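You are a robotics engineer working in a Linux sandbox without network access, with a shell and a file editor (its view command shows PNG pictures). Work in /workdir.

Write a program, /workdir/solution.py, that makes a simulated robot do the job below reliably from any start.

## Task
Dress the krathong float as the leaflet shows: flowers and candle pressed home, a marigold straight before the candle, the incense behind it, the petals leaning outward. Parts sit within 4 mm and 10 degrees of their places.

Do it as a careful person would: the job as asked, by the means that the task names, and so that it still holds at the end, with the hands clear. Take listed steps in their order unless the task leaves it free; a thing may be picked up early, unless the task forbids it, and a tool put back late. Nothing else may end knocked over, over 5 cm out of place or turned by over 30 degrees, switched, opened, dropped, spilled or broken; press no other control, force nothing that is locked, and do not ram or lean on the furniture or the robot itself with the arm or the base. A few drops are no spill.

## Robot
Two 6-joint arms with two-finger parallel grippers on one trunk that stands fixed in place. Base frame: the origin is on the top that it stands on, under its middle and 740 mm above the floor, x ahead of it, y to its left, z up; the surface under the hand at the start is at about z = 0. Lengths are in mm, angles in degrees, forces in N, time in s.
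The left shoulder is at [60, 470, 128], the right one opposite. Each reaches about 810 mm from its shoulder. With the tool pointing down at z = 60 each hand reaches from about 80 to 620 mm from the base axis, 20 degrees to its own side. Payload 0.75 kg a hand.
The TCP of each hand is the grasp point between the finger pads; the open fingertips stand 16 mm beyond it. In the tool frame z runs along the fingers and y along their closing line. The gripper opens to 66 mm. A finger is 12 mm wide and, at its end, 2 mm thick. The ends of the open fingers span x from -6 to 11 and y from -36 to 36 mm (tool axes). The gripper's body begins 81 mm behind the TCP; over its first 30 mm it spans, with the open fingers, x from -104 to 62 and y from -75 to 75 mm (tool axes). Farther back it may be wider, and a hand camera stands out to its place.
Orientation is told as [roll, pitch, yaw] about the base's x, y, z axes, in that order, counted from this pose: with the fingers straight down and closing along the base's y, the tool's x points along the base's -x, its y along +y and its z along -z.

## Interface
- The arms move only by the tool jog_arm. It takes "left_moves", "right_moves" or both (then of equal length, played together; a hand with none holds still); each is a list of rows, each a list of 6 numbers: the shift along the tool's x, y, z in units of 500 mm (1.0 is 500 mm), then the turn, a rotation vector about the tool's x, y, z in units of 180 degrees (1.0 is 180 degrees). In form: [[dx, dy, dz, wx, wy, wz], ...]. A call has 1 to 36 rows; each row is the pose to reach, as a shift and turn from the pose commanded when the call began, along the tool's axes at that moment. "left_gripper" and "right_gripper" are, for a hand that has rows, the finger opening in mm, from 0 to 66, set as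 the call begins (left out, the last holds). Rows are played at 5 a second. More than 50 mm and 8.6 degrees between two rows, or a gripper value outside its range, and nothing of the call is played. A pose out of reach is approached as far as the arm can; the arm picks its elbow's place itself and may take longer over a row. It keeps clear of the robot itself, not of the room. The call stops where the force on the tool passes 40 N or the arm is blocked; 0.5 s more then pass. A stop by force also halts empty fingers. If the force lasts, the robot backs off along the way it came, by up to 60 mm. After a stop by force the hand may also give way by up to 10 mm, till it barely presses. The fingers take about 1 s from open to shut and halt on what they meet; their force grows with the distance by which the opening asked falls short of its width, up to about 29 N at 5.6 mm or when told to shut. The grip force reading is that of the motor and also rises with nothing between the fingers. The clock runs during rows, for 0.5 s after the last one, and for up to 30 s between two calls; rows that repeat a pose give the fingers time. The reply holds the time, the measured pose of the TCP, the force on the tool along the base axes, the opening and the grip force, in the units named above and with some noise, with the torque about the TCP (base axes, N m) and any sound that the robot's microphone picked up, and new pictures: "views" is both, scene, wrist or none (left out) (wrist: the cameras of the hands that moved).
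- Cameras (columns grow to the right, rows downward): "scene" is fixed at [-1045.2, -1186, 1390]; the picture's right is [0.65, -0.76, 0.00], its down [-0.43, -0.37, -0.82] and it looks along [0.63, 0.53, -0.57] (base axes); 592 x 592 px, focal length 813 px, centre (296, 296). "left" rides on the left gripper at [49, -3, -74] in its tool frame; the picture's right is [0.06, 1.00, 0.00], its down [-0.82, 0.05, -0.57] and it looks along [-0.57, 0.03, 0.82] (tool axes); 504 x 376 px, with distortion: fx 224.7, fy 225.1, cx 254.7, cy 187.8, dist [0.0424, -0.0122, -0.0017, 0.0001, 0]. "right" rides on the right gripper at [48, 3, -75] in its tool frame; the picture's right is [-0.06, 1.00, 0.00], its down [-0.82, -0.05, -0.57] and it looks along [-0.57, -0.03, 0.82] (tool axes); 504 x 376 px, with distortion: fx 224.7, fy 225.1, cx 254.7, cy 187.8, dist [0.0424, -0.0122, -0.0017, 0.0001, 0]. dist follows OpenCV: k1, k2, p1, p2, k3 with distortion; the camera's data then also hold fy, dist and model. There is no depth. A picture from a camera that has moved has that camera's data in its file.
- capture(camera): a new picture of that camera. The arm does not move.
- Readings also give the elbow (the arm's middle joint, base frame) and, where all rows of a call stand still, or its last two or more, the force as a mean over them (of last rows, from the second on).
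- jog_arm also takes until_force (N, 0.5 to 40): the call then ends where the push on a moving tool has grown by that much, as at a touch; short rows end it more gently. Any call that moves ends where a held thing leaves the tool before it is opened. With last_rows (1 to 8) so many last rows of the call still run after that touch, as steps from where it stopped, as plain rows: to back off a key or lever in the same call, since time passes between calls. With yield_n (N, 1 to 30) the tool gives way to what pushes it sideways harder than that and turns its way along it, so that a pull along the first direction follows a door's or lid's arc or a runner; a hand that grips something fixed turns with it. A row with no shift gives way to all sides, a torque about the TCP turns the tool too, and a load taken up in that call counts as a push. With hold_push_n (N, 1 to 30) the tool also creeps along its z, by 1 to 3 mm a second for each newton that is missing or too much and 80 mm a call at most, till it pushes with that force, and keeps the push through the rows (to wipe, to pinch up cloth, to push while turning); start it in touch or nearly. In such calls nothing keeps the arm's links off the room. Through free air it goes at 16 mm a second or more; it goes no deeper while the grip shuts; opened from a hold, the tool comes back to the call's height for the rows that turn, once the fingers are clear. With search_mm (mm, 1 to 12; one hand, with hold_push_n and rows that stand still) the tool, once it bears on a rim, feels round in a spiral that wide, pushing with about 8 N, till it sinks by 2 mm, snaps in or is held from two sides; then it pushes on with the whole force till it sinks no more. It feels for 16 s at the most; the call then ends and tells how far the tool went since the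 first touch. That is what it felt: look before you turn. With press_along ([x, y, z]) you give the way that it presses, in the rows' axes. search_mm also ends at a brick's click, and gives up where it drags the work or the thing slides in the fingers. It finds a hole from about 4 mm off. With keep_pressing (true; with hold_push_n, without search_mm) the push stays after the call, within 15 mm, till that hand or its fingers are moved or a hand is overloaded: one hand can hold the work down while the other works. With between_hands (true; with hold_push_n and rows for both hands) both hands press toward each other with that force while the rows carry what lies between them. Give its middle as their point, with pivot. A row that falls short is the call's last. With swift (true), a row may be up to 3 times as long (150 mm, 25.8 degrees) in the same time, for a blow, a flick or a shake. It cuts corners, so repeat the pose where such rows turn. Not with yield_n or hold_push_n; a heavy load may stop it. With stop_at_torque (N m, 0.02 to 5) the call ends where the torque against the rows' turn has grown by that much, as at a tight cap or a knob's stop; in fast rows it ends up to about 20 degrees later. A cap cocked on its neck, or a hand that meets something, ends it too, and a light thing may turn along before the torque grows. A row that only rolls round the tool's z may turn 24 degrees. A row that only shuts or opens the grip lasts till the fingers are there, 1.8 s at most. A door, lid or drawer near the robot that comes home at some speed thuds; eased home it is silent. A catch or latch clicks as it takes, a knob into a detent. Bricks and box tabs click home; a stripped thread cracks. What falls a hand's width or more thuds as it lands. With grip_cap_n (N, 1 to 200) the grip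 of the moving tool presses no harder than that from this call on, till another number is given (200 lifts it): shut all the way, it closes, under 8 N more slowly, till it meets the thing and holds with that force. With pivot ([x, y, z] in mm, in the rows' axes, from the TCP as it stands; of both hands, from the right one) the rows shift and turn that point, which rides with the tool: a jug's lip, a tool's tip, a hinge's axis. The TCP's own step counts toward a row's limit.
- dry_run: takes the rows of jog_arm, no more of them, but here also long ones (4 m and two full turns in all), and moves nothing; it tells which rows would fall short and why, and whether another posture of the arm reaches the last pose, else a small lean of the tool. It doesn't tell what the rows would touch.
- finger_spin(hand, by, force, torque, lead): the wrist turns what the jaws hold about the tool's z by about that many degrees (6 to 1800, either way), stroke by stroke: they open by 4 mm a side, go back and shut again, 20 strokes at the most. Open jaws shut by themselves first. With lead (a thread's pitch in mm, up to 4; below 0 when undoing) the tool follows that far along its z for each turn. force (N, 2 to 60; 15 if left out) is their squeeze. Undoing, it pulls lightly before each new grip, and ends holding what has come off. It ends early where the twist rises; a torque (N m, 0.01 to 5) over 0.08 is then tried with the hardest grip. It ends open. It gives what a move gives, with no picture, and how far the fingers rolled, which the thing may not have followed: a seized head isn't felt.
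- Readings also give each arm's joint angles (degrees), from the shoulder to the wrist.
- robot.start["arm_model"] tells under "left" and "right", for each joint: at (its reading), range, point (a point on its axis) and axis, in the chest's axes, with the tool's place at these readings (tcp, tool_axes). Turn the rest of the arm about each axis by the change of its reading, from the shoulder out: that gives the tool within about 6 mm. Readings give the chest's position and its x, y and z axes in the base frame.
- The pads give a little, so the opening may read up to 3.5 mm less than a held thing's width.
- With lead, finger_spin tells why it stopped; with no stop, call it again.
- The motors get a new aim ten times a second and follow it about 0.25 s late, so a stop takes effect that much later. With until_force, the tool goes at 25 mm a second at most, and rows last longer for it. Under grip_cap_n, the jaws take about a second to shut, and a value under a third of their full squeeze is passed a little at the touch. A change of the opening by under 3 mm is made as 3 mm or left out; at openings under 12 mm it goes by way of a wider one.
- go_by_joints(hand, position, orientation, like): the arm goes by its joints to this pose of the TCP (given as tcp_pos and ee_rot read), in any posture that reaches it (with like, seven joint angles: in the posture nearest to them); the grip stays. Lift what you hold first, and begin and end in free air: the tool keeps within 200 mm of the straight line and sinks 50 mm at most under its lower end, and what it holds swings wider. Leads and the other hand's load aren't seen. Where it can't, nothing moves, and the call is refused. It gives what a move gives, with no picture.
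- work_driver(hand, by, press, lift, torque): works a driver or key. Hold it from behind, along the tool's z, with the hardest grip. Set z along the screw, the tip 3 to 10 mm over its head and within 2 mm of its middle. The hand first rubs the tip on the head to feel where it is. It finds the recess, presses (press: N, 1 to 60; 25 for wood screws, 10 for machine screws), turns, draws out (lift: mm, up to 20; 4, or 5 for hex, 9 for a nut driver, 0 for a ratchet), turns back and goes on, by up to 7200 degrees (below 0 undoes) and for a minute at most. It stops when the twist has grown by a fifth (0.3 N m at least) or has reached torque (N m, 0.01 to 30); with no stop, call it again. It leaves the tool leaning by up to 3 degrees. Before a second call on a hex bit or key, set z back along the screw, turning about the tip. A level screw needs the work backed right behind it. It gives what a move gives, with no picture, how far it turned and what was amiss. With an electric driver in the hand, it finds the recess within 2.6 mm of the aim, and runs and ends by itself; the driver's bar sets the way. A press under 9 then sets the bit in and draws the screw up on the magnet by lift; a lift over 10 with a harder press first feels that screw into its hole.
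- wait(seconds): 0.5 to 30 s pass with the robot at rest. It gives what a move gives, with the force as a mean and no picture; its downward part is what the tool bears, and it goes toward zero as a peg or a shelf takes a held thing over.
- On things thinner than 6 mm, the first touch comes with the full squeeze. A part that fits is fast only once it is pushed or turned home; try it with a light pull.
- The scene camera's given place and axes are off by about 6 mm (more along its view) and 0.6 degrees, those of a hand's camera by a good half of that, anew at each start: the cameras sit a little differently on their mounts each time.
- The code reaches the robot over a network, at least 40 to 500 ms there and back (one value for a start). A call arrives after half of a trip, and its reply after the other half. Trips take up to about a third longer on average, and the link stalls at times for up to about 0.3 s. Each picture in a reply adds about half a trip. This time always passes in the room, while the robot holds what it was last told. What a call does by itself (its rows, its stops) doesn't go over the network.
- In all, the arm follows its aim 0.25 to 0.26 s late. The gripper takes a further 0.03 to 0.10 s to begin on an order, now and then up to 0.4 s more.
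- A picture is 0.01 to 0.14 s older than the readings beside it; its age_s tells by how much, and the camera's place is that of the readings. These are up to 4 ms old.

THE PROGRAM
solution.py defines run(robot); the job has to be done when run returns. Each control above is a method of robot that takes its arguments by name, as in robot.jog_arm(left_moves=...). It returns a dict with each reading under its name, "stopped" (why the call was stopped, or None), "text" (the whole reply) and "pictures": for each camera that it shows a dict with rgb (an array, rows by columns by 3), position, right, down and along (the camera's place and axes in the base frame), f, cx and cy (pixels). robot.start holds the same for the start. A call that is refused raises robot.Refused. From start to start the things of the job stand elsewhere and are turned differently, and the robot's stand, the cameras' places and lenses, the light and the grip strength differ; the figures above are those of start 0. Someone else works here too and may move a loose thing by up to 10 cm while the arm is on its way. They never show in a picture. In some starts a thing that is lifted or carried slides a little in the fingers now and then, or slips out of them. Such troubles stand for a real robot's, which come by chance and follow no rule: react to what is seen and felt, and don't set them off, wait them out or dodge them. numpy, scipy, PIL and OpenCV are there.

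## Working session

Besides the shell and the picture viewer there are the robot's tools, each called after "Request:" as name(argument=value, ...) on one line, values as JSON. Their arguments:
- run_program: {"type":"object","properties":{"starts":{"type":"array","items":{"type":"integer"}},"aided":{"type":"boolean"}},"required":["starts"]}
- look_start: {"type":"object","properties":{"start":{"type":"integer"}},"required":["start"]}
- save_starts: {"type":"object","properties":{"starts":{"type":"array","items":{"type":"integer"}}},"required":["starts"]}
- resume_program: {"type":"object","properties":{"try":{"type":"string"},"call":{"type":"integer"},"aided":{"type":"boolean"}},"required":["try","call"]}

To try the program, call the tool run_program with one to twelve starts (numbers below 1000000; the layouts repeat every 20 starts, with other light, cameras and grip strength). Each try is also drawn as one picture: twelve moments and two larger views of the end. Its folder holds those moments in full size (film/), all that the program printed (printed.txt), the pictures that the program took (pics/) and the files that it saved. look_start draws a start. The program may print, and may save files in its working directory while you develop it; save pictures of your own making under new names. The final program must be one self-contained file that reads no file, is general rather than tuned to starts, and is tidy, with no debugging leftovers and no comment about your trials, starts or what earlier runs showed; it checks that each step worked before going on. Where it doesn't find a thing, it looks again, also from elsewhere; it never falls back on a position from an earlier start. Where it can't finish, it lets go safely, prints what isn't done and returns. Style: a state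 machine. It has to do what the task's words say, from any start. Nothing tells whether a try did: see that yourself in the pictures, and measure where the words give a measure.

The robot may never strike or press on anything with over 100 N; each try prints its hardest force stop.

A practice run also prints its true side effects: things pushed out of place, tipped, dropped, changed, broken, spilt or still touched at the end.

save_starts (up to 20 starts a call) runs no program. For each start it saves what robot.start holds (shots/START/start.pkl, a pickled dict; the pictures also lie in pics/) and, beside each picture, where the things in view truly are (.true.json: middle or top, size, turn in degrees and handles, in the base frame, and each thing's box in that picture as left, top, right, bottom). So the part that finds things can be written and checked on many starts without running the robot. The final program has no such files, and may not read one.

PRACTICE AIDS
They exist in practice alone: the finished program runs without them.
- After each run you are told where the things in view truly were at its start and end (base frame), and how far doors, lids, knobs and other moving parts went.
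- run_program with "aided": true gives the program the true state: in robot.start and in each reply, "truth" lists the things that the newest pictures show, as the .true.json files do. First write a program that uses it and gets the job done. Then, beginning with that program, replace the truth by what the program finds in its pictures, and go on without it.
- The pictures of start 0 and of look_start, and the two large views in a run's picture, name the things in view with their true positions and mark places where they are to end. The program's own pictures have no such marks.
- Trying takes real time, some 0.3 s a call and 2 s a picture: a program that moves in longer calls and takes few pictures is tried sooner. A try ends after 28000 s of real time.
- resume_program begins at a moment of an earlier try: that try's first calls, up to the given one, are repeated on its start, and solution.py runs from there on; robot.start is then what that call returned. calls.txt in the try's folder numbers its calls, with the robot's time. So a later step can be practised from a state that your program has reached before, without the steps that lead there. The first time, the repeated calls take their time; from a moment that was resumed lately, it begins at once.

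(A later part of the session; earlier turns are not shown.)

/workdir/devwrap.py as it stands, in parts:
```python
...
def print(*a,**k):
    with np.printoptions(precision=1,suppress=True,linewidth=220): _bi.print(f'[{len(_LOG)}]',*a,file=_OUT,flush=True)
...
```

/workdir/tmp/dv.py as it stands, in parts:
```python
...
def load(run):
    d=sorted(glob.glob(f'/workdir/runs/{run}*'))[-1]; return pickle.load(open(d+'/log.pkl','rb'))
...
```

```bash
cd /workdir && cat src/e_parts.py src/f_things.py
```

```text
# ---------------------------------------------------------------- the parts
# A part's origin is the point of its pin or tab, with z up; a petal leans toward its x.

PETAL_BEND, PETAL_TAB = 12.0, 22.0
BLADE = shift(0, 0, PETAL_TAB) @ rot_y(PETAL_BEND)


def ring(radius, height, count=12):
    angles = np.arange(count) * 2 * np.pi / count
    return np.c_[radius * np.cos(angles), radius * np.sin(angles), np.full(count, height)]


def box(half_x, half_y, low, high):
    return np.array([[x, y, z] for x in (-half_x, half_x) for y in (-half_y, half_y) for z in (low, high)], float)


def rod(radius, low, high):
    return np.vstack([ring(radius, z) for z in np.linspace(low, high, int((high - low) / 5) + 2)])


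def pompom(radius, half_height, middle, squareness):
    """A flower head: something between a ball and a cube."""
    sphere = np.vstack([ring(np.cos(a), np.sin(a), 24) for a in np.radians(np.arange(-80, 81, 20))])
    sphere /= np.linalg.norm(sphere, squareness, axis=1, keepdims=True)
    return sphere * vec(radius, radius, half_height) + vec(0, 0, middle)


def blade():
    outline = ((-4, 22), (5, 24), (13, 26), (26, 22.3), (39, 16.4), (50, 9), (56, 4.5), (61.5, 0.5))
    return apply(BLADE, [[x, y * width, z] for z, width in outline
                         for x in (-2.5, 2.5) for y in (-1, -0.5, 0, 0.5, 1)])


def grips(centre, reach, yaws, leans):
    """Tool poses that put a place on a part this far along the fingers, each with a toll for later leans."""
    return [(0.3 * rank, centre @ hand_pose(np.zeros(3), yaw, lean) @ shift(-1, 0, -reach))
            for rank, lean in enumerate(leans) for yaw in yaws]


@dataclass
class Kind:
    name: str
    colour: str
    body: np.ndarray        # points all over what shows of it
    grips: list             # tolls and tool poses in which to take it when it stands
    side: str               # the hand that sets it
    depth: float            # how deep it stands in its rack and in the slice
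    widths: tuple           # the least and the greatest opening that reads when it is held
    opening: float          # to go round it and to let it go
    squeeze: float          # the grip's force
    snaps: bool
    pin: tuple              # where its pin shows above the point, its radius, and the colour weights that find it


SQUARE, ROUND = range(0, 360, 90), range(0, 360, 12)
KINDS = {kind.name: kind for kind in (
    Kind("marigold", "orange", pompom(15.9, 11.4, 32.4, 3.0), grips(shift(0, 0, 33), 9, SQUARE, [35]),
         "right", 20, (17, 36), 42, 20, True, (9, 1.4, (0, -1, 0))),
    Kind("amaranth", "purple", pompom(11.1, 11.0, 31.3, 2.7), grips(shift(0, 0, 32), 10, SQUARE, [35]),
         "right", 20, (10, 26), 30, 14, True, (11, 1.4, (0, -1, 0))),
    Kind("candle", "yellow", rod(6.8, 20.2, 90), grips(shift(0, 0, 68), 2, ROUND, [32]),
         "right", 20, (9, 16), 26, 20, True, (10, 1.8, (0, -1, 0))),
    Kind("incense", "wood", rod(2.45, 45, 140), grips(shift(0, 0, 131), 4, ROUND, [14, 22, 30]),
         "right", 22, (1.8, 7), 15, 28, False, (30, 1.5, (1, -1, 0))),
    Kind("petal", "green", blade(), grips(BLADE @ shift(0, 0, 40), 0, [-90, 90], [0, 12, 24, -12]),
         "left", 18, (2.5, 9), 26, 20, False, ()))}


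class Part:
    """One part, placed relative to whatever holds it: a rack, a hand, the slice or the table."""

    def __init__(self, kind, holder, local):
        self.kind, self.holder, self.local = KINDS[kind], holder, local
        self.gripped = None     # how it sat in the hand when that was last sure

    @property
    def pose(self):
        return self.holder.pose @ self.local

    def taken_by(self, hand, spot):
        """Pass into a hand, whose fingers meet at this spot and draw the part into their middle plane."""
        local = inverse(hand.pose) @ self.pose
        if self.kind.name == "petal":
            face = (local @ BLADE)[:3, 0]
            turn = np.cross(face, vec(0, np.sign(face[1]), 0))
        else:
            turn = np.cross(local[:3, 2], unit(local[:3, 2] * vec(1, 0, 1)))
        spot = apply(local, spot)
        self.holder, self.local = hand, nudge(local, np.r_[0, -spot[1], 0, np.degrees(turn)], spot)
        self.gripped = self.local
        return self

    def match(self, view, pose, reach):
        return weighted(trace(view, *silhouette(view, apply(pose, self.kind.body), 3.0), self.kind.colour, reach), 0.12)

    def shown(self, view):
        """The share of the part that has its colour in the view, of what the fingers leave to see."""
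        body = self.kind.body
        points = apply(self.pose, 0.75 * body + 0.25 * body.mean(axis=0))
        free = view.shows(view.project(points)) * (1 - view.share("black", points))
        return float((view.share(self.kind.colour, points) * free).sum() / max(free.sum(), 5))

    def track_in_hand(self, view, spread):
        """Find how the part sits between the fingers, starting from how it was gripped."""
        hand, kind = self.holder, self.kind
        frame = shift(hand.pose[:3, 3]) @ rot_z(heading(view.pose[:, 2]))
        fit = Fit(view, self.pose, lambda pose, reach: self.match(view, pose, reach), spread, (14, 6, 3), frame)
        point = trace_pin(view, fit.pose, *kind.pin) if kind.pin else None
        if point is not None or not kind.pin:
            def match(pose, reach):
                ends = [pin_down(pose[None, :3, 3], [point], 6.0)] if kind.pin else []
                return np.vstack([self.match(view, pose, reach)] + ends)
            fit = Fit(view, hand.pose @ self.gripped, match, spread, (20, 6, 3), frame)
        note('in hand', fit.change, fit.count, len(fit.misses), point is not None)
        self.local = inverse(hand.pose) @ fit.pose
        return fit


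# ---------------------------------------------------------------- the slice and the racks

SLICE_RADIUS, SLICE_TOP, RACK_TOP = 89.0, 36.0, 26.0
RIM_WEIGHT, SLOT_WEIGHT, HOLE_WEIGHT = 0.15, 0.4, 10.0
GRID_STEP, GRID_CORNER, GRID_SIZE = 3.0, vec(-30.0, -620.0), (230, 420)


def plan_view(views, score, height):
    """The views' scores laid out on a level plane, as seen from above."""
    cells = np.stack(np.meshgrid(*map(np.arange, GRID_SIZE), indexing="ij"), -1) * GRID_STEP + GRID_CORNER
    points = np.dstack([cells, np.full(GRID_SIZE, height)])
    total, seen = np.zeros(GRID_SIZE, np.float32), np.zeros(GRID_SIZE, np.float32)
    for view in views:
        pixels = view.project(points).astype(np.float32)
        steep = (view.pose[2, 3] - height) / np.linalg.norm(points - view.pose[:3, 3], axis=2)
        weight = view.shows(pixels) * ramp(steep, 0.3, 0.8) * cv2.remap(1 - view.mask("black"), pixels, None, 1)
        total += weight * cv2.remap(score(view), pixels, None, 1)
        seen += weight
    return total / np.maximum(seen, 0.5)


class Thing:
    """Something loose that stands flat on the table."""

    pose = None

    def candidates(self, views, count=3):
        """The poses at which the thing's footprint best covers its colours."""
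        chart = plan_view(views, self.score, self.top)
        cells = (np.stack(np.mgrid[-55:56, -55:56], -1) * GRID_STEP).reshape(-1, 2)
        scores = []
        for yaw in self.yaws:
            gap = self.distance(apply(rot_z(-yaw), np.c_[cells, np.zeros(len(cells))])).reshape(111, 111)
            stamp = (gap < -2) - 0.7 * ((gap > 8) & (gap < 26))
            scores.append(cv2.filter2D(chart, -1, stamp / (gap < -2).sum(), borderType=cv2.BORDER_CONSTANT))
        best, yaws = np.max(scores, axis=0), np.argmax(scores, axis=0)
        for _ in range(count):
            cell = np.unravel_index(best.argmax(), best.shape)
            if best[cell] > 0.15:
                yield flat(*(GRID_CORNER + GRID_STEP * vec(*cell)), self.yaws[yaws[cell]])
            cv2.circle(best, (int(cell[1]), int(cell[0])), 12, -9.0, -1)

    def fit(self, hand, view, guess, slack, reaches, match=None):
        spread = vec(slack, slack, view.doubt[0], view.doubt[1], view.doubt[1], slack / 2)
        return Fit(view, guess, lambda pose, reach: (match or self.match)(view, pose, reach), spread, reaches,
                   shift(hand.true(view.read)[:3, 3]))

    def track(self, hand, view):
        """Find the thing in a new view, where it was or wherever it has been moved to."""
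        if self.pose is not None:
            for slack, reaches in ((3.0, (6, 3, 2)), (8.0, (20, 10, 4, 2))):
                if self.accept(hand, view, self.fit(hand, view, self.pose, slack, reaches)):
                    return True
        for guess in self.candidates([view]):
            if self.accept(hand, view, self.fit(hand, view, self.refine(hand, view, guess), 10.0, (12, 6, 3, 2))):
                return True
        return False

    def refine(self, hand, view, guess):
        return guess

    def accept(self, hand, view, fit):
        if not self.agrees(view, fit):
            return False
        self.pose = hand.level(view, fit.pose)
        note(self.name, self.pose[:2, 3], round(heading(self.pose[:, 0]), 1), 'trim', hand.trim[2:5], 'n', fit.count, 'doubt', fit.doubt.round(2).tolist())
        return True


class Seat:
    """A hole or slot in the slice; its x points outward, and it takes one kind of part."""

    def __init__(self, kind, pose):
        self.kind, self.pose, self.filled = kind, shift(0, 0, SLICE_TOP) @ pose, False
        mouth = box(1.7, 10.55, 0, 0)[[0, 2, 6, 4]] if kind == "petal" else ring(2.32, 0)
        self.mouth, self.home = apply(self.pose, mouth), self.pose @ shift(0, 0, -KINDS[kind].depth)


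class Slice(Thing):
    """The banana trunk slice. The candle's front is toward its -y."""

    name, top, yaws = "slice", SLICE_TOP, [0.0]
    surface = np.vstack([ring(radius, SLICE_TOP, int(0.8 * radius)) for radius in np.arange(9.0, 90.0, 8.0)]
                        + [ring(SLICE_RADIUS, height, 60) for height in (12, 24)])

    def __init__(self):
        self.seats = [Seat(("marigold", "amaranth")[k % 2], rot_z(45 * k) @ shift(53, 0, 0)) for k in range(8)]
        self.seats += [Seat("candle", shift(0, -13, 0))]
        self.seats += [Seat("incense", shift(x, y, 0)) for x, y in ((18, 12), (0, 19), (-18, 12))]
        self.seats += [Seat("petal", rot_z(22.5 + 45 * k) @ shift(79, 0, 0)) for k in range(8)]

    def distance(self, points):
        return np.linalg.norm(points[..., :2], axis=-1) - SLICE_RADIUS

    def score(self, view):
        cream = view.mask("cream")
        return cream - 0.6 * view.mask("cloth") * (1 - cream) - view.mask("wood")

    def in_sight(self, view, pose, points):
        """Which of these points show, past the hand and the parts that stand in the slice."""
        free = view.free_of([apply(pose @ seat.home, KINDS[seat.kind].body) for seat in self.seats if seat.filled])
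        pixels = view.project(points)
        return view.shows(pixels, 10) & (sample(free, pixels) > 0.5)

    def rim(self, view, pose):
        points, normals = silhouette(view, apply(pose, ring(SLICE_RADIUS - 2.5, SLICE_TOP, 90)), 5)
        shown = self.in_sight(view, pose, points)
        return points[shown], normals[shown]

    def slot_edges(self, view, pose):
        edges = [np.hstack(silhouette(view, apply(pose, seat.mouth), 2.0)) for seat in self.seats
                 if seat.kind == "petal" and not seat.filled and view.shows(view.project(apply(pose, seat.mouth))).any()]
        edges = np.vstack(edges + [np.zeros((0, 5))])
        edges = edges[self.in_sight(view, pose, edges[:, :3])]
        return edges[:, :3], -edges[:, 3:]

    def match_rim(self, view, pose, reach):
        return weighted(trace_shade(view, *self.rim(view, pose), reach, (-9, -0.08)), RIM_WEIGHT)

    def match_holes(self, view, pose, reach):
        points, pixels, spots = [], [], view.spots()
        for seat in self.seats if len(spots) else []:
            mouth = view.project(apply(pose, seat.mouth))
            if seat.filled or seat.kind == "petal" or not view.shows(mouth).all():
                continue
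            middle, area = (pose @ seat.pose)[:3, 3], cv2.contourArea(mouth.astype(np.float32))
            misses = np.linalg.norm(spots[:, :2] - view.project(middle), axis=1)
            misses[np.abs(spots[:, 2] - area) > 0.3 * area + 5] = np.inf
            if misses.min() < reach:
                points.append(middle)
                pixels.append(spots[misses.argmin(), :2])
        return pin_down(np.reshape(points, (-1, 3)), np.reshape(pixels, (-1, 2)), HOLE_WEIGHT)

    def match(self, view, pose, reach):
        slots = weighted(trace_shade(view, *self.slot_edges(view, pose), reach, (-0.3, 0.3)), SLOT_WEIGHT)
        return np.vstack([self.match_holes(view, pose, reach), self.match_rim(view, pose, reach), slots])

    def refine(self, hand, view, guess):
        """Centre a rough pose by the rim, then turn it until holes and parts are where they show."""
        guess = self.fit(hand, view, guess, 15.0, (25, 12, 6, 3), self.match_rim).pose
        spots = view.spots()[:, :2]
        holes = np.array([seat.pose[:3, 3] for seat in self.seats if not seat.filled]).reshape(-1, 3)
        heads = [(KINDS[seat.kind].colour, apply(seat.pose, vec(0, 0, 12))) for seat in self.seats if seat.filled]
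        scale = view.focal / length(guess[:3, 3] - view.pose[:3, 3])

        def merit(pose):
            gaps = np.linalg.norm(view.project(apply(pose, holes))[:, None] - spots, axis=2) / scale
            return (np.exp(-(gaps.min(axis=1, initial=99) / 4) ** 2).sum()
                    + 0.5 * sum(view.share(colour, apply(pose, head)) for colour, head in heads))
        return max((guess @ rot_z(yaw) for yaw in range(0, 360, 2)), key=merit)

    def agrees(self, view, fit):
        """The rim and the open holes and slots are where the fit expects to see them."""
        rim, slots, holes = (((fit.rows[:, 7] == weight) & (np.abs(fit.misses) < 1.3)).sum()
                             for weight in (RIM_WEIGHT, SLOT_WEIGHT, HOLE_WEIGHT))
        middles = apply(fit.pose, [seat.pose[:3, 3] for seat in self.seats])
        wanted = self.in_sight(view, fit.pose, middles) & [not seat.filled for seat in self.seats]
        around = sample(cv2.dilate(view.bright, np.ones((11, 11), np.uint8)), view.project(middles))
        dark = sample(cv2.erode(view.bright, np.ones((3, 3), np.uint8)), view.project(middles)) < 0.72 * around
        note('agree', rim, len(self.rim(view, fit.pose)[0]), slots, holes // 2, wanted.sum(), (wanted & ~dark).sum())
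        return (rim >= 0.5 * len(self.rim(view, fit.pose)[0]) and rim + slots + 5 * holes >= 35
                and (wanted & ~dark).sum() <= wanted.sum() // 5)


class Rack(Thing):
    """A wooden block with parts standing in it."""

    top, yaws = RACK_TOP, np.arange(-90.0, 90.0, 6.0)

    def __init__(self, name, half, places):
        self.name, self.half = name, vec(*half)
        self.surface = np.array([[x, y, RACK_TOP] for x in np.linspace(-half[0], half[0], half[0] // 5 + 1)
                                 for y in np.linspace(-half[1], half[1], half[1] // 5 + 1)])
        self.parts = [Part(kind, self, place @ shift(0, 0, RACK_TOP - KINDS[kind].depth)) for kind, place in places]

    def distance(self, points):
        return (np.abs(points[..., :2]) - self.half).max(axis=-1)

    def score(self, view):
        own = {part.kind.colour for part in self.parts}
        return view.mask("wood") - view.mask("cloth") + sum(view.mask(colour) * (1 if colour in own else -2)
                                                            for colour in ("orange", "purple", "green"))

    def outline(self, view, pose):
        points, normals = silhouette(view, apply(pose, box(*self.half, 0, RACK_TOP)))
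        straight = (np.abs(apply(inverse(pose), points)[:, :2]) - self.half).min(axis=1) < -6
        return points[straight], normals[straight]

    def match(self, view, pose, reach):
        edges = weighted(trace(view, *self.outline(view, pose), "wood", reach, "cloth"), 0.5)
        return np.vstack([edges] + [part.match(view, pose @ part.local, reach) for part in self.parts
                                    if part.holder is self and self.pose is not None and reach < 25])

    def refine(self, hand, view, guess):
        """Fit a rough pose by the edges and take the way round in which the parts show best."""
        guess = self.fit(hand, view, guess, 15.0, (25, 12, 6, 3)).pose
        return max((guess, guess @ rot_z(180)), key=lambda pose: self.parts_shown(view, pose))

    def parts_shown(self, view, pose):
        return sum(view.share(part.kind.colour, apply(pose @ part.local, part.kind.body)).mean()
                   for part in self.parts if part.holder is self and part.kind.name != "incense")

    def agrees(self, view, fit):
        """The edges fit in both directions, and no bare table shows inside them."""
        points, normals = self.outline(view, fit.pose)
        bare = (sample(view.mask("cloth"), view.project(points) - 4 * normals) > 0.5).sum()
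        misses = np.abs(fit.misses[fit.rows[:, 7] == 0.5])
        count = (misses < 1.5).sum()
        note('agree', count, len(misses), bare, fit.count, len(fit.misses))
        return count >= 15 and bare <= 0.1 * count and count > 0.7 * len(misses)


def make_racks():
    flowers = [(kind, shift(x, y, 0)) for kind, y in (("marigold", 27.5), ("amaranth", -27.5))
               for x in (-82.5, -27.5, 27.5, 82.5)]
    sticks = [("incense" if x > -75 else "candle", shift(x, 0, 0)) for x in (-75, -25, 25, 75)]
    petals = [("petal", flat(x + 1, y, 180) @ rot_y(3)) for x in (-87, -29, 29, 87) for y in (-45, 45)]
    return (Rack("flower rack", (105, 50), flowers), Rack("stick rack", (100, 30), sticks),
            Rack("petal rack", (105, 75), petals))
```

```bash
cd /workdir && cat src/g_plan.py devwrap.py build.py; cat tmp/fake.py tmp/sm.py tmp/ov.py tmp/ed.py tmp/rp.py tmp/hd.py
```

```text
# ---------------------------------------------------------------- keeping clear

HAND_BOXES = np.array([[[0, 0, -93.5], [31, 78, 18.5]],         # middle and half size of the fingers' rail,
                       [[48, 0, -97.5], [18, 18, 27.5]],        # the camera,
                       [[-59, 0, -127.5], [59, 45, 32.5]],      # the motor
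                       [[0, 0, -185.0], [35, 40, 70.0]]])       # and the wrist
HAND_CORNERS = np.vstack([box(*half[:2], -half[2], half[2]) + middle for middle, half in HAND_BOXES])
POLE = np.vstack([ring(52 if height < 150 else 35, height, 20) for height in range(10, 420, 18)])
APPROACH = 55.0         # how high over a grip the hand stops to look
BLOCKED = 10.0          # the cost of a way from which on it is not taken
REACH_LIMITS = {"right": 545.0, "left": 430.0}      # of the slice's middle from the working shoulder


def outside(excess):
    """Distance from a box, given by how far a point exceeds its half sizes."""
    return np.linalg.norm(np.maximum(excess, 0), axis=-1) + np.minimum(excess.max(axis=-1), 0)


def hand_gaps(points, opening):
    """Distance of points, given in the tool's frame, from the hand."""
    x, y, z = points.T
    back = np.clip(16 - z, 0, 96)
    thick = 1 + 0.16 * back
    finger = np.c_[np.abs(x - 2) - 5.5 - 0.3 * back, np.abs(np.abs(y) - opening / 2 - thick) - thick,
                   np.abs(z + 32) - 48]
    return np.minimum(outside(finger), outside(np.abs(points - HAND_BOXES[:, :1]) - HAND_BOXES[:, 1:]).min(axis=0))


def raised(pose, height):
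    return shift(0, 0, height) @ pose


class Obstacles:
    """Groups of points that a hand has to keep clear of; the room behind them counts less."""

    def __init__(self, groups, backdrop):
        groups = groups + [backdrop]
        self.points, self.count = np.vstack(groups), len(groups)
        self.group = np.repeat(np.arange(len(groups)), [len(group) for group in groups])

    def gaps(self, pose, opening, part=None):
        """The gap to each group and to the table, of the hand and of a part that it holds."""
        local = apply(inverse(pose), self.points)
        near = np.linalg.norm(local - vec(-10, 0, -60), axis=1) < 230
        found = hand_gaps(local[near], opening)
        lowest = np.vstack([HAND_CORNERS, box(5.5, opening / 2 + 2, 16, 16) + vec(2, 0, 0)])
        if part:
            low, high = np.minimum(part.kind.body.min(axis=0), 0), part.kind.body.max(axis=0)
            around = apply(inverse(part.local), local[near])
            found = np.minimum(found, outside(np.abs(around - (low + high) / 2) - (high - low) / 2))
            lowest = np.vstack([lowest, part.local[:3, 3]])
        gaps = np.full(self.count, 99.0)
        np.minimum.at(gaps, self.group[near], found)
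        gaps[-1] = 5 + gaps[-1] / 4
        return np.r_[gaps, apply(pose, lowest)[:, 2].min()]

    def hidden(self, eye, point):
        """From 0 to 1, how nearly something stands in the line of sight to a point on the slice."""
        offsets = self.points[self.points[:, 2] > SLICE_TOP + 2] - point
        way = unit(eye - point)
        along = np.clip(offsets @ way, 0, length(eye - point))
        return float(ramp(np.linalg.norm(offsets - along[:, None] * way, axis=1).min(), 7, 3))

    def cost(self, hand, poses, opening):
        """How cramped and awkward a straight way through these poses is."""
        joints = np.array([hand.solve(hand.reading_for(pose)) for pose in poses])
        margin = min((joints - JOINT_LOW).min(), (JOINT_HIGH - joints).min(), joints[:, 4].min() - 12)
        if margin < 2:
            return 99.0 - margin
        gaps = np.min([self.gaps(pose, opening) for pose in poses], axis=0)
        return float((np.maximum(1 - gaps / 10, 0) ** 2).sum() + 5 * np.maximum(-gaps, 0).sum()
                     + 0.3 * ramp(margin, 20, 0) ** 2 + 0.4 * ramp(joints[:, 4].min(), 45, 10) ** 2
                     + 0.1 * (np.abs(joints[:, 3]).max() / 90) ** 2)


def within_reach(hand, pose):
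    """The pose, drawn toward the shoulder as far as need be."""
    inward = unit((hand.shoulder - pose[:3, 3]) * vec(1, 1, 0))
    while hand.solve(pose)[2] < JOINT_LOW[2] + 4:
        pose = shift(8 * inward) @ pose
    return pose


def route(hand, goal, obstacles):
    """Read poses to a true one: up, across and down, by the lowest way that is clear."""
    start, goal, opening = hand.read, hand.reading_for(goal), max(hand.width, 20)
    best = (-np.inf, None)
    for rise in (0, 15, 30, 50, 75, 100, 140, 190):
        height = max(start[2, 3], goal[2, 3]) + rise
        first, last = (within_reach(hand, raised(pose, height - pose[2, 3])) for pose in (start, goal))
        back = unit(np.cross(UP, last[:3, 3] - first[:3, 3]))
        for detour in (0, 60, -60):
            middle = hand.straight(first, last, 30)
            middle = [within_reach(hand, shift(back * detour * np.sin(np.pi * (k + 1) / len(middle))) @ pose)
                      for k, pose in enumerate(middle)]
            if min(hand.margin(pose) for pose in middle) < 0:
                continue
            gap = min(obstacles.gaps(hand.true(pose), opening, hand.part)[:-2].min() for pose in middle)
            merit = min(gap, 18) - rise / 100 - abs(detour) / 20
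            if merit > best[0]:
                best = (merit, hand.straight(start, first, 25) + middle + hand.straight(last, goal, 25) + [goal])
            if gap >= 18:
                return best[1]
    if best[0] < 0:
        raise Trouble(f"there is no clear way for the {hand.side} hand")
    return best[1]


def viewpoint(hand, target, height, turn, lean):
    """A pose from which the hand's camera sees a point between and below the fingers."""
    yaw = heading(target - hand.shoulder) + turn
    for extra in range(0, 50 - int(lean), 5):
        pose = hand_pose(vec(0, 0, height), yaw, lean + extra)
        eye = (pose @ hand.mount)[:3, 3]
        seen = eye + rot_z(yaw)[:3, 0] * (eye[2] - target[2]) * np.tan(np.radians(lean + extra + 18))
        pose = shift((target - seen) * vec(1, 1, 0)) @ pose
        if hand.solve(pose)[2] > JOINT_LOW[2] + 10:
            break
    return within_reach(hand, pose)


class Bench:
    """What is known of the things on the table, and the plans that follow from it."""

    def __init__(self):
        self.slice, self.racks = Slice(), make_racks()
        self.parts = [part for rack in self.racks for part in rack.parts]

    def obstacles(self, without=()):
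        groups, backdrop = [POLE], [np.zeros((0, 3))]
        for thing in (self.slice, *self.racks):
            if thing.pose is not None:
                points = apply(thing.pose, thing.surface)
                foot = max(points[:, 0].max() + 12, 470)
                backdrop.append(np.array([[foot + 0.4 * z, thing.pose[1, 3] + y, z]
                                          for y in range(-160, 161, 20) for z in range(10, 280, 20)]))
                groups += [points] * (thing not in without)
        groups += [apply(part.pose, part.kind.body[::1 + len(part.kind.body) // 100]) for part in self.parts
                   if part not in without and not isinstance(part.holder, Hand) and part.holder and part.holder.pose is not None]
        return Obstacles(groups, np.vstack(backdrop))

    def open_seats(self, hand, kind):
        """The empty seats for a kind of part, in the order in which they are best filled."""
        seats = [seat for seat in self.slice.seats if seat.kind == kind.name]
        far_first = sorted(seats, key=lambda seat: -length((self.slice.pose @ seat.pose)[:3, 3] - hand.shoulder))
        if kind.name == "incense":
            far_first = seats if far_first.index(seats[0]) < far_first.index(seats[2]) else seats[::-1]
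        return [seat for seat in far_first if not seat.filled]

    def plan_place(self, hand, part, local, seats):
        """The cost, the seat and the part's pose in the slice that suit a part held like this."""
        kind, obstacles, options = part.kind, self.obstacles([part]), []
        for rank, seat in enumerate(seats):
            for yaw in [0] if kind.name == "petal" else range(0, 360, 8):
                home = seat.home @ rot_z(yaw)
                pose = self.slice.pose @ home @ inverse(local)
                cost = obstacles.cost(hand, [pose, raised(pose, kind.depth + 30)], kind.opening)
                cost += obstacles.hidden((raised(pose, kind.depth + 3) @ hand.mount)[:3, 3],
                                         (self.slice.pose @ seat.pose)[:3, 3])
                options.append((cost + 1.5 * rank, seat, home))
            if min(option[0] for option in options) < 1.5 * (rank + 1):
                break
        return min(options, key=lambda option: option[0])

    def plan_pick(self, hand, parts):
        """The cost, the part and the tool's pose on it that are easiest both to take and to set."""
        options, placing, seats = [], {}, self.open_seats(hand, parts[0].kind)
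        for part in parts:
            obstacles = self.obstacles([part])
            for toll, grip in part.kind.grips:
                pose, slant = part.pose @ grip, tuple(np.round(grip[2, :3], 2))
                cost = obstacles.cost(hand, [pose, raised(pose, 25), raised(pose, APPROACH)], part.kind.opening)
                if cost < BLOCKED and slant not in placing:
                    placing[slant] = self.plan_place(hand, part, inverse(grip), seats)[0]
                options.append((toll + cost + placing.get(slant, 0), part, grip))
        return min(options, key=lambda option: option[0])

    def rack_gap(self, places):
        """The room between the slice, at each of these places, and the nearest rack."""
        return np.min([outside(np.abs(apply(inverse(rack.pose), places)[..., :2]) - rack.half)
                       for rack in self.racks], axis=0) - SLICE_RADIUS

    def station(self, hand):
        """A place within easy reach of the hand to which the slice can be drawn in a straight line."""
        here = self.slice.pose[:3, 3]
        places = np.array([[x, y, 0.0] for x in range(150, 400, 5) for y in range(-100, 300, 5)])
        ways = self.rack_gap(here + (places - here) * np.linspace(0.15, 1, 12)[:, None, None])
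        reach = np.linalg.norm((places - hand.shoulder)[:, :2], axis=1) - REACH_LIMITS[hand.side]
        cost = (np.maximum(reach + 30, 0) + 2 * np.maximum(reach + 10, 0)
                + 1.5 * np.maximum(250 - np.linalg.norm(places, axis=1), 0)
                + 0.7 * np.maximum(45 - ways[-1], 0) + 20 * np.maximum(min(22, self.rack_gap(here)) - ways.min(0), 0)
                + 0.05 * np.linalg.norm(places - here, axis=1))
        return places[cost.argmin()]

    def plan_drag(self, hand, way):
        """The cost and the tool's pose on the slice for drawing it along a way with the fingertips."""
        obstacles, options = self.obstacles([self.slice]), []
        still = self.obstacles([self.slice] + [part for part in self.parts if part.holder is self.slice])
        for angle in range(0, 360, 45):
            spot = apply(rot_z(angle), vec(77, 0, SLICE_TOP))
            trailing = 0.5 - 0.5 * unit(way) @ unit(self.slice.pose[:3, :3] @ spot * vec(1, 1, 0))
            for yaw in range(0, 360, 30):
                for lean in (0, 18, 36):
                    grip = hand_pose(spot, yaw, lean) @ shift(-2, 0, -16)
                    grip = raised(grip, 5.5 * np.sin(np.radians(lean)))
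                    pose = self.slice.pose @ grip
                    cost = obstacles.cost(hand, [pose, raised(pose, 40)], 12)
                    if cost < BLOCKED:
                        cost += still.cost(hand, [shift(way * t) @ pose for t in (0.5, 1.15)], 12)
                    options.append((cost + 2 * trailing + lean / 100, grip))
        return min(options, key=lambda option: option[0])


# ---- development recorder
import pickle as _pk, traceback as _tb, sys as _sys, builtins as _bi, time as _time
_OUT=open('notes.txt','w'); _LOG=[]
def print(*a,**k):
    with np.printoptions(precision=1,suppress=True,linewidth=220): _bi.print(f'[{len(_LOG)}]',*a,file=_OUT,flush=True)
def note(*a):
    if len(a)==1 and isinstance(a[0],View):
        h=_sys._getframe(1).f_locals['self']; e=_LOG[-1]; e['view']=a[0].pose.copy(); e['white']=h.white; e['mount']=h.mount.copy(); e['doubt']=a[0].doubt; e['width']=h.width
        if h.part: e['part']=(h.part.kind.name,h.part.local.copy()); e['gripped']=h.part.gripped.copy()
        j=_JOB[0]
        e['things']=[None if t.pose is None else t.pose.copy() for t in (j.slice,*j.bench.racks)]; e['filled']=[x.filled for x in j.slice.seats]
        e['racked']=[isinstance(p.holder,Rack) for p in j.bench.parts[:20]]; e['seat']=j.seat and j.slice.seats.index(j.seat)
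        return
    print(*[round(x,2) if isinstance(x,float) else '' if isinstance(x,View) else x for x in a])
_JOB=[None]; _init=Job.__init__
def _keep(self,robot): _JOB[0]=self; _init(self,robot)
Job.__init__=_keep
class _Rec:
    def __init__(s,r):
        s.r=r; s.Refused=r.Refused; s.start=dict(r.start)
        if 'arm_model' not in s.start: s.start['arm_model']=_pk.load(open('/workdir/shots/10/start.pkl','rb'))['arm_model']
    def __getattr__(s,n):
        def f(**kw):
            r=getattr(s.r,n)(**kw); fr=_sys._getframe(1); names=[]
            while fr and len(names)<12: names.append(fr.f_code.co_name); fr=fr.f_back
            names=[x for x in names if x not in('send','follow','play','look','run','<module>','_run_code','_run_module_code','run_path','_run_module_as_main')]
            d=dict(r); d.update(call=n,kw=kw,tag='<'.join(names[:3]),cpu=_time.process_time()); _LOG.append(d); return r
        return f
_run=run
def run(robot):
    rec=_Rec(robot)
    try: _run(rec)
    except Exception: print(_tb.format_exc())
    finally:
        _pk.dump(_LOG,open('log.pkl','wb')); _pk.dump(rec.start,open('start.pkl','wb'))
        _OUT.flush(); _bi.print(''.join(open('notes.txt').readlines()[-2:])[-160:])
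import sys,glob,re
# build.py final | dev [extra file]
src=''.join(open(f).read() for f in sorted(glob.glob('/workdir/src/*.py')))
if sys.argv[1]=='final': open('/workdir/solution.py','w').write(re.sub(r'(?m)^ *note\(.*\n','',src).rstrip()+'\n')
else:
    open('/workdir/kr.py','w').write(src+'\ndef note(*a): pass\n')
    extra=open(sys.argv[2]).read() if len(sys.argv)>2 else ''
    open('/workdir/solution.py','w').write(src+'\n'+extra+'\n'+open('/workdir/devwrap.py').read())
# planner check without pictures: python fake.py [starts]
from dv import *
import kr,time,itertools,traceback
T=pickle.load(open('/workdir/tmp/truth.pkl','rb'))
def layout(s):
    out={}
    t=[x for x in T[s] if 'slice' in x['name']][0]; out['slice']=flat(*t['centre'][:2],t['yaw'])
    for R,names in zip(make_racks(),(('marigold','amaranth'),('incense',),('petal',))):
        ts=[(n,x) for x in T[s] for n in names if n in x['name'] and x['tilt']<20]
        if not ts: out[R.name]=out['flower rack']@shift(30,-150,0); continue
        yaw=np.median([x['yaw'] for n,x in ts])+90; best=None
        for p in R.parts:
            if p.kind.name!=ts[0][0]: continue
            c=vec(0,0,42) if p.kind.name!='petal' else vec(7,0,42)
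            F=flat(0,0,yaw); F[:2,3]=np.array(ts[0][1]['centre'][:2])-apply(F@p.local,c)[:2]
            e=sum(min(length(apply(F@q.local,c)[:2]-x['centre'][:2]) for q in R.parts if q.kind.name==n) for n,x in ts)+abs(F[0,3]-330)*.01
            if best is None or e<best[0]: best=(e,F)
        out[R.name]=best[1]
    return out
class Robot:
    class Refused(Exception): pass
    def __init__(s,n): s.start=pickle.load(open(f'/workdir/shots/{n}/start.pkl','rb')); s.rep=dict(s.start); s.rows=0; s.calls=0; s.pics=0
    def jog_arm(s,**kw):
        side='left' if 'left_moves' in kw else 'right'; h=s.job.hands[side]; r=np.array(kw[side+'_moves'][-1]); s.rows+=len(kw[side+'_moves'])+3; s.calls+=1
        P=h.command@shift(r[:3]*500)@rot(r[3:]*180); fr=sys._getframe(1); names=[]
        while fr: names.append(fr.f_code.co_name); fr=fr.f_back
        q=h.solve(P); d=q-h.joints; q=h.joints+np.sign(d)*np.maximum(np.abs(d)-PLAY,0)
        if 'bear' in names: q=h.solve(sys._getframe(names.index('bear')+1).f_locals['path'][-1])
        P=h.forward(q); R=dict(s.rep); R[side+'_tcp_pos']=P[:3,3]; R[side+'_ee_rot']=Rotation.from_matrix((P@rot_y(180))[:3,:3]).as_euler('xyz',degrees=True)
        R[side+'_joint angles']=np.insert(q*h.signs,2,0); R['stopped']=None; R['text']='heard: snap' if 'press' in names and 'bear' in names else ''
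        g=kw.get(side+'_gripper')
        if g is not None: R[side+'_width']=g if g>0 else np.mean(s.job.kind.widths)
        s.rep=R; return R
class V:
    def __init__(s,h): s.read=h.read; s.pose=h.pose@h.mount; h.robot.pics+=1
    def paint(s,w): pass
def one(n,verbose):
    lay=layout(n); rb=Robot(n); job=rb.job=Job(rb); log=[]
    kr.note=lambda *a: log.append(a)
    Hand.look=lambda h: V(h); Hand.find_fingers=Hand.calibrate=lambda *a: None; kr.table_colour=lambda v:1
    def track(t,h,v,*a):
        if t.pose is None: t.pose=lay[t.name]
        return True
    Thing.track=track; Thing.candidates=lambda t,v:[lay[t.name]]
    Part.track_in_hand=lambda *a,**k: True; Part.shown=lambda *a:1.
    if 'patch' in globals(): patch(job)
    t=time.time(); err=''
    try: job.run()
    except Exception as e: err=traceback.format_exc() if not isinstance(e,Trouble) else str(e)
    if verbose:
        for a in log:
            if a[0] not in('creep','==','off','after','moved','sunk','press','width'): print(*a)
    pk=[a[2] for a in log if len(a)>1 and isinstance(a[1],str) and a[1]=='pick cost']; pl=[a[1] for a in log if a[0]=='place cost']; st=[(a[1][:2].astype(int).tolist(),round(float(a[3]),1)) for a in log if a[0]=='station']
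    f=lambda x:[round(float(max(x[a:b],default=-1)),1) for a,b in((0,4),(4,8),(8,9),(9,12),(12,20))]
    print(n,st,'pick',f(pk),'place',f(pl),f'{time.time()-t:.0f}s sim{rb.rows/5:.0f} pics{rb.pics}',err)
if __name__=='__main__':
    a=[int(x) for x in sys.argv[1:]] or range(20)
    for n in a: one(n,len(a)==1)
import sys,glob,re
for run in sys.argv[1:]:
  for d in sorted(glob.glob(f'/workdir/runs/{run}*')):
    cur=None; out=[]
    for l in open(d+'/notes.txt'):
        m=re.match(r'\[(\d+)\] (\w+) pick cost',l)
        if m: cur=dict(n=m[1],k=m[2][:4],b=0,nt=0,pr='',sunk='',tr=''); out.append(cur)
        if cur is None: continue
        if 'BLOCKED' in l: cur['b']+=1
        if 'not tracked' in l: cur['nt']+=1
        if '] sunk' in l: cur['sunk']=l.split()[2][:5]
        if '] press' in l: cur['pr']=l.split()[2]+('' if 'True' in l else '?')
        if 'TROUBLE' in l: cur['tr']+=' !'+l.split('TROUBLE')[1].strip()[:60]
    print(d[-11:],' | '.join(f"{c['k']}@{c['n']}"+(f" b{c['b']}" if c['b'] else '')+(f" nt{c['nt']}" if c['nt'] else '')+f" {c['sunk']} {c['pr']}".rstrip()+c['tr'] for c in out))
# ov.py RUN cols scale crop|- idx...   (call numbers as in notes) overlays slice seats + held part
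from dv import *
L=load(sys.argv[1]); cols=int(sys.argv[2]); sc=float(sys.argv[3]); crop=None if sys.argv[4]=='-' else [int(x) for x in sys.argv[4].split(',')]; ims=[]
for a in sys.argv[5:]:
    plain=a.endswith('p'); n=max(k+1 for k in range(int(a.rstrip('p'))) if 'view' in L[k]); r=L[n-1]; v=getview(r); P=[]
    if not plain:
        S=r['things'][0]
        if S is not None:
            P+=[(v.project(apply(S@s.pose,np.zeros((1,3)))),(0,0,255)) for s in Slice().seats]+[(v.project(apply(S,ring(86.5,36,90))),(0,0,255))]
        for R,F in zip(make_racks(),r['things'][1:]):
            if F is not None and apply(inverse(v.pose@shift(0,0,10)),apply(F,box(*R.half,0,26)))[:,2].min()>0: P.append((v.project(R.outline(v,F)[0]),(255,0,255)))
        if 'part' in r:
            F=v.pose@inverse(r['mount'])@r['part'][1]; P+=[(v.project(silhouette(v,apply(F,KINDS[r['part'][0]].body),6)[0]),(255,255,0)),(v.project(F[:3,3]),(255,0,0))]
    im=show(v,P,sc,crop=crop); cv2.putText(im,str(n),(4,16),0,.55,(0,255,0),1); ims.append(im)
montage(ims,cols)
def sub(f,a,b):
    f='/workdir/src/'+f; s=open(f).read(); assert s.count(a)==1,(f,a,s.count(a)); open(f,'w').write(s.replace(a,b))
def between(f,a,b,new):
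    f='/workdir/src/'+f; s=open(f).read(); i=s.index(a); j=s.index(b,i) if b else len(s); open(f,'w').write(s[:i]+new+s[j:])
# offline replay of one logged view
from dv import *
import kr
def setup(r):
    """hand, view, slice, racks as they were when the picture was taken"""
    h=Hand.__new__(Hand); v=getview(r); h.mount=r['mount']; h.width=r['width']; h.trim=np.zeros(6); h.read=v.read=v.pose@inverse(h.mount); v.doubt=r['doubt']
    h.model=lambda read,o: read; h.offsets=None; h.part=None
    v.cover=[apply(h.pose,(FINGER+vec(0,h.width/2,0))*vec(1,s,1)) for s in(-1,1)]
    if 'part' in r: h.part=Part(r['part'][0],h,r['part'][1]); h.part.gripped=r.get('gripped',r['part'][1]); v.cover.append(apply(h.part.pose,h.part.kind.body))
    S=Slice(); S.pose=r['things'][0]; Rs=make_racks()
    for s,f in zip(S.seats,r['filled']): s.filled=f
    for R,F in zip(Rs,r['things'][1:]): R.pose=F
    for p,t in zip([p for R in Rs for p in R.parts],r.get('racked',[True]*20)):
        if not t: p.holder=None
    return h,v,S,Rs
def talk(on=True): kr.note=(lambda *a: print('   ',*a)) if on else (lambda *a: None)
from dv import *
L=load(sys.argv[1])
for i,r in enumerate(L):
    h=[l for l in r.get('text','').split('\n') if 'heard' in l]
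    if h or r.get('stopped'): print(i+1,r['tag'],h,(r.get('stopped') or '')[:70])
```

```bash
cd /workdir && cat tmp/dv.py; tail -42 runs/018_start2/notes.txt | cut -c1-200; cd tmp && python ov.py 018_start2 2 1.3 - 508 508p
```

```text
import sys,pickle,glob,numpy as np
sys.path.insert(0,'/workdir')
from kr import *
np.set_printoptions(precision=1,suppress=True,linewidth=220)
def load(run):
    d=sorted(glob.glob(f'/workdir/runs/{run}*'))[-1]; return pickle.load(open(d+'/log.pkl','rb'))
def getview(r):
    p=list(r['pictures'].values())[0]; v=View(p,r['view'].copy(),r['white']); return v
def topdown(v,F,hx,hy,sc=2.5):
    a,b=np.meshgrid(np.arange(-hx,hx,1/sc),np.arange(hy,-hy,-1/sc)); X=apply(F,np.stack([a,b,0*a],-1))
    return np.clip(cv2.remap(v.raw,v.project(X).astype(np.float32),None,cv2.INTER_CUBIC),0,255).astype(np.uint8)[...,::-1].copy()
def show(v,pts=(),sc=2,col=(0,255,255),crop=None,gamma=1):
    im=cv2.resize((255*np.clip(v.raw/255,0,1)**gamma).astype(np.uint8)[...,::-1].copy(),None,fx=sc,fy=sc,interpolation=cv2.INTER_CUBIC)
    for P,c in pts:
        for p in np.reshape(P,(-1,2)):
            if np.abs(p).max()<5000: cv2.circle(im,tuple(np.round(((p+.5)*sc-.5)*16).astype(int).tolist()),12,c,-1,cv2.LINE_AA,4)
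    im=im[::-1,::-1]
    if crop: im=im[int(crop[1]*sc):int(crop[3]*sc),int(crop[0]*sc):int(crop[2]*sc)]
    return im.copy()
def montage(ims,cols,name='/workdir/tmp/a.jpg'):
    h=max(i.shape[0] for i in ims); w=max(i.shape[1] for i in ims)
    M=np.zeros((h*((len(ims)+cols-1)//cols),w*cols,3),np.uint8)
    for k,i in enumerate(ims): M[k//cols*h:k//cols*h+i.shape[0],k%cols*w:k%cols*w+i.shape[1]]=i
    cv2.imwrite(name,M); print(M.shape)
[484] == choose
[484] == pick
[484] petal pick cost 0.0 [281.5 229.9   8. ] [ -54.8   -5.6  130.3   14.5   45.1 -142.4]
[487] agree 80 80 0 131 156
[487] petal rack [261.2 281.2] -11.7 trim [ 0.7 -0.2  0.1] n 131 doubt [0.66, 0.56, 0.38, 0.25, 0.25, 0.14]
[487] moved [-0.5  1.3  0.  -0.  -0.   0. ] shown 0.9
[489] creep [ 2.4 -0.4 -1. ] left over [0.3 1.2 2.2]
[490] width 4.6 [ 0.6 -1.  -3.   1.1  1.1  0.6]
[491] == carry
[491] place cost 0.0 seat 16 [-72.5  39.2  57.1   2.7  95.4 107.6]
[494] agree 31 42 48 0 1 0
[494] slice [217.4  88.9] 67.2 trim [-0.2 -0.3 -0.3] n 79 doubt [1.02, 0.49, 1.37, 0.44, 0.49, 0.36]
[494] in hand [-0.2 -0.5 -0.1 -0.2 -0.5  0.1] 35 45 False
[494] off [ 2.9 -0.3 22.4] turn [1.2 0.1 0.3]
[494] == align
[496] agree 30 42 44 0 1 0
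[496] slice [217.   89.1] 67.3 trim [-0.  -0.3 -0.4] n 74 doubt [0.6, 0.29, 0.56, 0.19, 0.24, 0.39]
[496] in hand [-0.6 -0.7 -0.1  0.2  0.7  0.1] 34 47 False
[496] off [ 2.   0.1 15.1] turn [-0.9 -1.1  0. ]
[497] creep [ 1.  -0.4 -0.2] left over [-0.1  0.4 -1.3]
[498] agree 25 38 21 0 1 0
[498] slice [217.3  88.8] 67.4 trim [-0.  -0.3 -0.3] n 46 doubt [0.67, 0.32, 0.6, 0.2, 0.23, 0.75]
[498] in hand [-0.4 -0.6 -0.   0.3 -0.   0. ] 20 30 False
[498] off [-1.4 -1.1  7.2] turn [-0.6  0.3 -0.2]
[498] == enter
[499] creep [0.  0.4 0.1] left over [ 0.6 -2.9 -2.4]
[500] creep [ 1.4 -0.1 -1.2] left over [-1.4  3.  -2.3]
[501] entered [-0.6 -1.5 -6.6] [-2.2  9.4 -1.1]
[501] == sink
[502] sunk -18.82 [-1.8  5.6  2.1] 4.6
[502] == release
[506] agree 23 41 30 0 1 0
[506] slice [217.5  87.3] 67.4 trim [ 0.  -0.2 -0.3] n 53 doubt [1.06, 0.55, 0.64, 0.23, 0.28, 0.47]
[506] after True 0.41
[506] == choose
[506] == pick
[506] petal pick cost 0.01 [224.2 242.9   8. ] [-64.6 -12.7 137.7  16.4  47.   26.6]
[508] agree 74 74 0 103 126
[508] petal rack [260.5 277.3] -12.3 trim [-0.1  0.5 -0.2] n 103 doubt [1.12, 0.69, 0.92, 0.32, 0.47, 0.24]
[508] moved [-1.  -3.6  0.   0.   0.  -0.6] shown 0.89
[510] creep [ 4.9  0.3 -0. ] left over [ 1.5 -3.4  9.5]
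[510] TROUBLE the fingers do not get round the petal
(489, 1310, 3)
```

View /workdir/tmp/a.jpg

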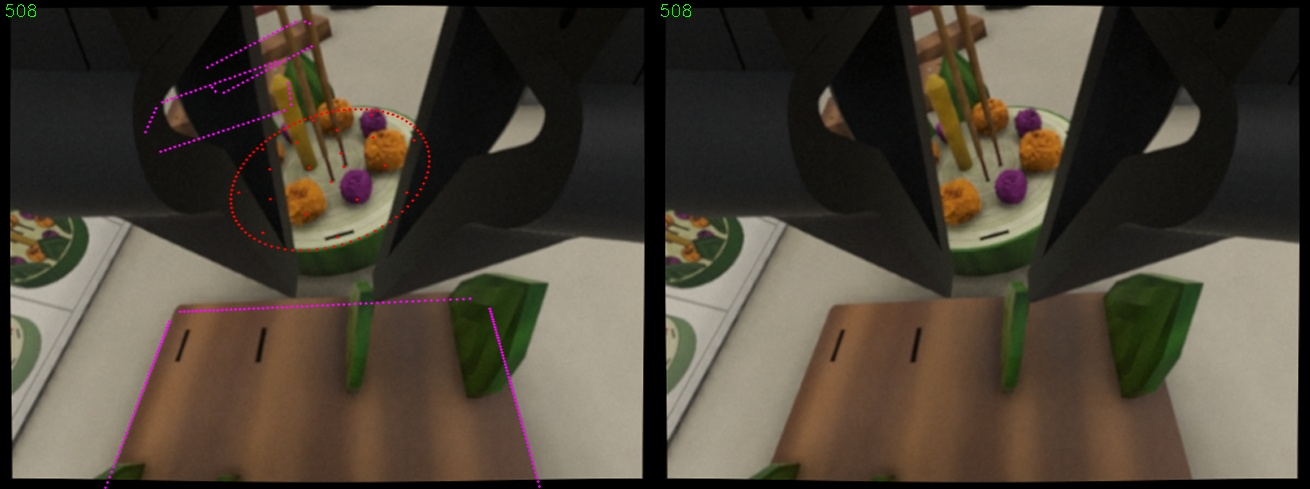

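```bash
cd /workdir/tmp && cat > t6.py <<'E'
from dv import *
L=load(sys.argv[1]); a,b=int(sys.argv[2]),int(sys.argv[3])
for i in range(a-1,min(b,len(L))):
    r=L[i]
    if r['call']=='capture': print(i+1,'capture'); continue
    s='left' if 'left_moves' in r['kw'] else 'right'
    print(i+1,r['tag'],len(r['kw'].get(s+'_moves',[])),np.array(r[s+'_tcp_pos']),np.array(r[s+'_ee_rot']),'F',np.array(r[s+'_contact_force']),'w',r[s+'_width'],np.array(r[s+'_joint angles']),r.get('stopped') or '')
E
python t6.py 018_start2 484 511; ls ../runs/018_start2 ../runs/018_start2/film | head -30
```

```text
484 capture
485 travel<pick 25 [276.  181.9 144.2] [-5.3 -9.3 26. ] F [ 3.9 -5.1  1.2] w 25.8 [ 57.9  -1.7   0.  109.   -9.4  66.7  86.7] 
486 travel<pick 10 [273.3 235.6 127.3] [-16.5  -0.1  76.6] F [ 0.1 -1.   3.1] w 25.8 [ 54.4 -12.2   0.  124.7 -13.2  55.6 137.3] 
487 capture
488 go<pick 5 [276.6 236.   83. ] [-16.7  -0.9  77.1] F [1.8 0.2 2.6] w 25.8 [ 54.5  -7.3   0.  129.3 -16.   47.  141.2] 
489 creep<pick 8 [275.5 233.   67.8] [-15.3  -1.6  76.9] F [-2.   2.3 -0.1] w 25.8 [ 54.7  -4.5   0.  129.4 -15.9  45.7 141.6] 
490 grip<pick 2 [276.4 233.1  67. ] [-15.4  -1.8  77.2] F [-0.5  0.7  0.7] w 4.6 [ 54.8  -4.3   0.  129.3 -16.2  45.6 142. ] 
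491 go<pick 5 [275.9 232.8 102.8] [-15.7  -1.7  77.2] F [-0.1 -0.7 -3.4] w 4.6 [ 54.9  -8.3   0.  125.8 -14.7  52.7 139.8] 
492 travel<carry 28 [243.8  86.  198.8] [  6.4   6.2 -84.1] F [-1.9  7.6 -3.3] w 4.6 [ 68.1  15.9   0.   74.9  -7.9  93.4 -16.6] 
493 travel<carry 19 [227.2   0.6 116.8] [-13.    1.2 179.7] F [  4.1 -12.8   1. ] w 4.6 [  72.4   40.4    0.    50.8   -5.2  100.8 -108.2] 
494 capture
495 go<align 2 [224.7   2.8 110.2] [-11.5   1.3 179.4] F [  3.9 -11.3   1.1] w 4.6 [  72.5   38.2    0.    55.8   -4.9   96.5 -108.1] 
496 capture
497 creep<align 5 [223.1   1.5 102.4] [-11.9   0.7 179.2] F [-3.9  9.5 -1. ] w 4.6 [  72.6   39.     0.    55.9   -4.4   96.1 -108.3] 
498 capture
499 creep<enter 3 [223.7   3.9 104.6] [-12.6   0.8 179.2] F [-2.1  4.9 -0.8] w 4.6 [  72.6   39.1    0.    55.5   -4.8   97.1 -108.3] 
500 creep<enter 6 [225.4  -1.4  93.9] [-12.    1.1 179.1] F [-2.5  9.   1.7] w 4.6 [  72.6   40.2    0.    55.5   -4.8   95.4 -108.3] 
501 lean_on<enter 2 [223.9  -0.8  88.3] [-12.9   0.6 179. ] F [-2.2  9.4 -1.1] w 4.6 [  72.7   40.9    0.    55.4   -4.6   95.7 -108.3] 
502 go<sink 4 [224.2  -1.7  76.1] [-13.    0.7 179.1] F [-1.8  5.6  2.1] w 4.6 [  72.7   41.7    0.    56.4   -4.7   94.1 -108.1] 
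503 bear<relax<release 2 [224.4  -1.9  76.5] [-13.    0.8 179.2] F [-2.   9.6 -1.6] w 4.6 [  72.7   41.7    0.    56.2   -4.9   94.2 -107.9] 
504 grip<release 2 [224.3  -2.8  77.6] [-12.8   0.8 179.2] F [-2.   8.2 -1.8] w 25.5 [  72.7   41.7    0.    56.    -4.8   94.2 -107.9] 
505 go<release 5 [224.8  -3.7 120.1] [-12.6   1.1 179.3] F [-0.9  1.3 -3.3] w 25.5 [  72.8   40.9    0.    49.1   -5.   101.5 -108.3] 
506 capture
507 travel<pick 16 [217.9 244.2 125.7] [  16.5    0.2 -102.7] F [ 0.7 -0.8  3. ] w 25.5 [ 64.5 -18.8   0.  131.1 -15.4  58.4 -31.2] 
508 capture
509 go<pick 5 [218.6 235.8  94.3] [  17.9   -1.4 -104.1] F [-4.   4.8 22. ] w 25.8 [ 65.  -15.6   0.  135.4 -17.3  49.  -28.9] 
510 creep<pick 15 [216.1 242.7  61.2] [  14.3    3.4 -104.8] F [-1.2 -0.8  2.6] w 25.5 [ 65.   -9.6   0.  136.3 -17.8  48.  -28.9] 
../runs/018_start2:
calls.txt
film
film.png
log.pkl
notes.txt
pics
printed.txt
solution.py
start.pkl

../runs/018_start2/film:
00_0s.png
01_25s.png
02_64s.png
03_92s.png
04_131s.png
05_173s.png
06_246s.png
07_310s.png
08_429s.png
09_531s.png
10_690s.png
11_747s.png
```

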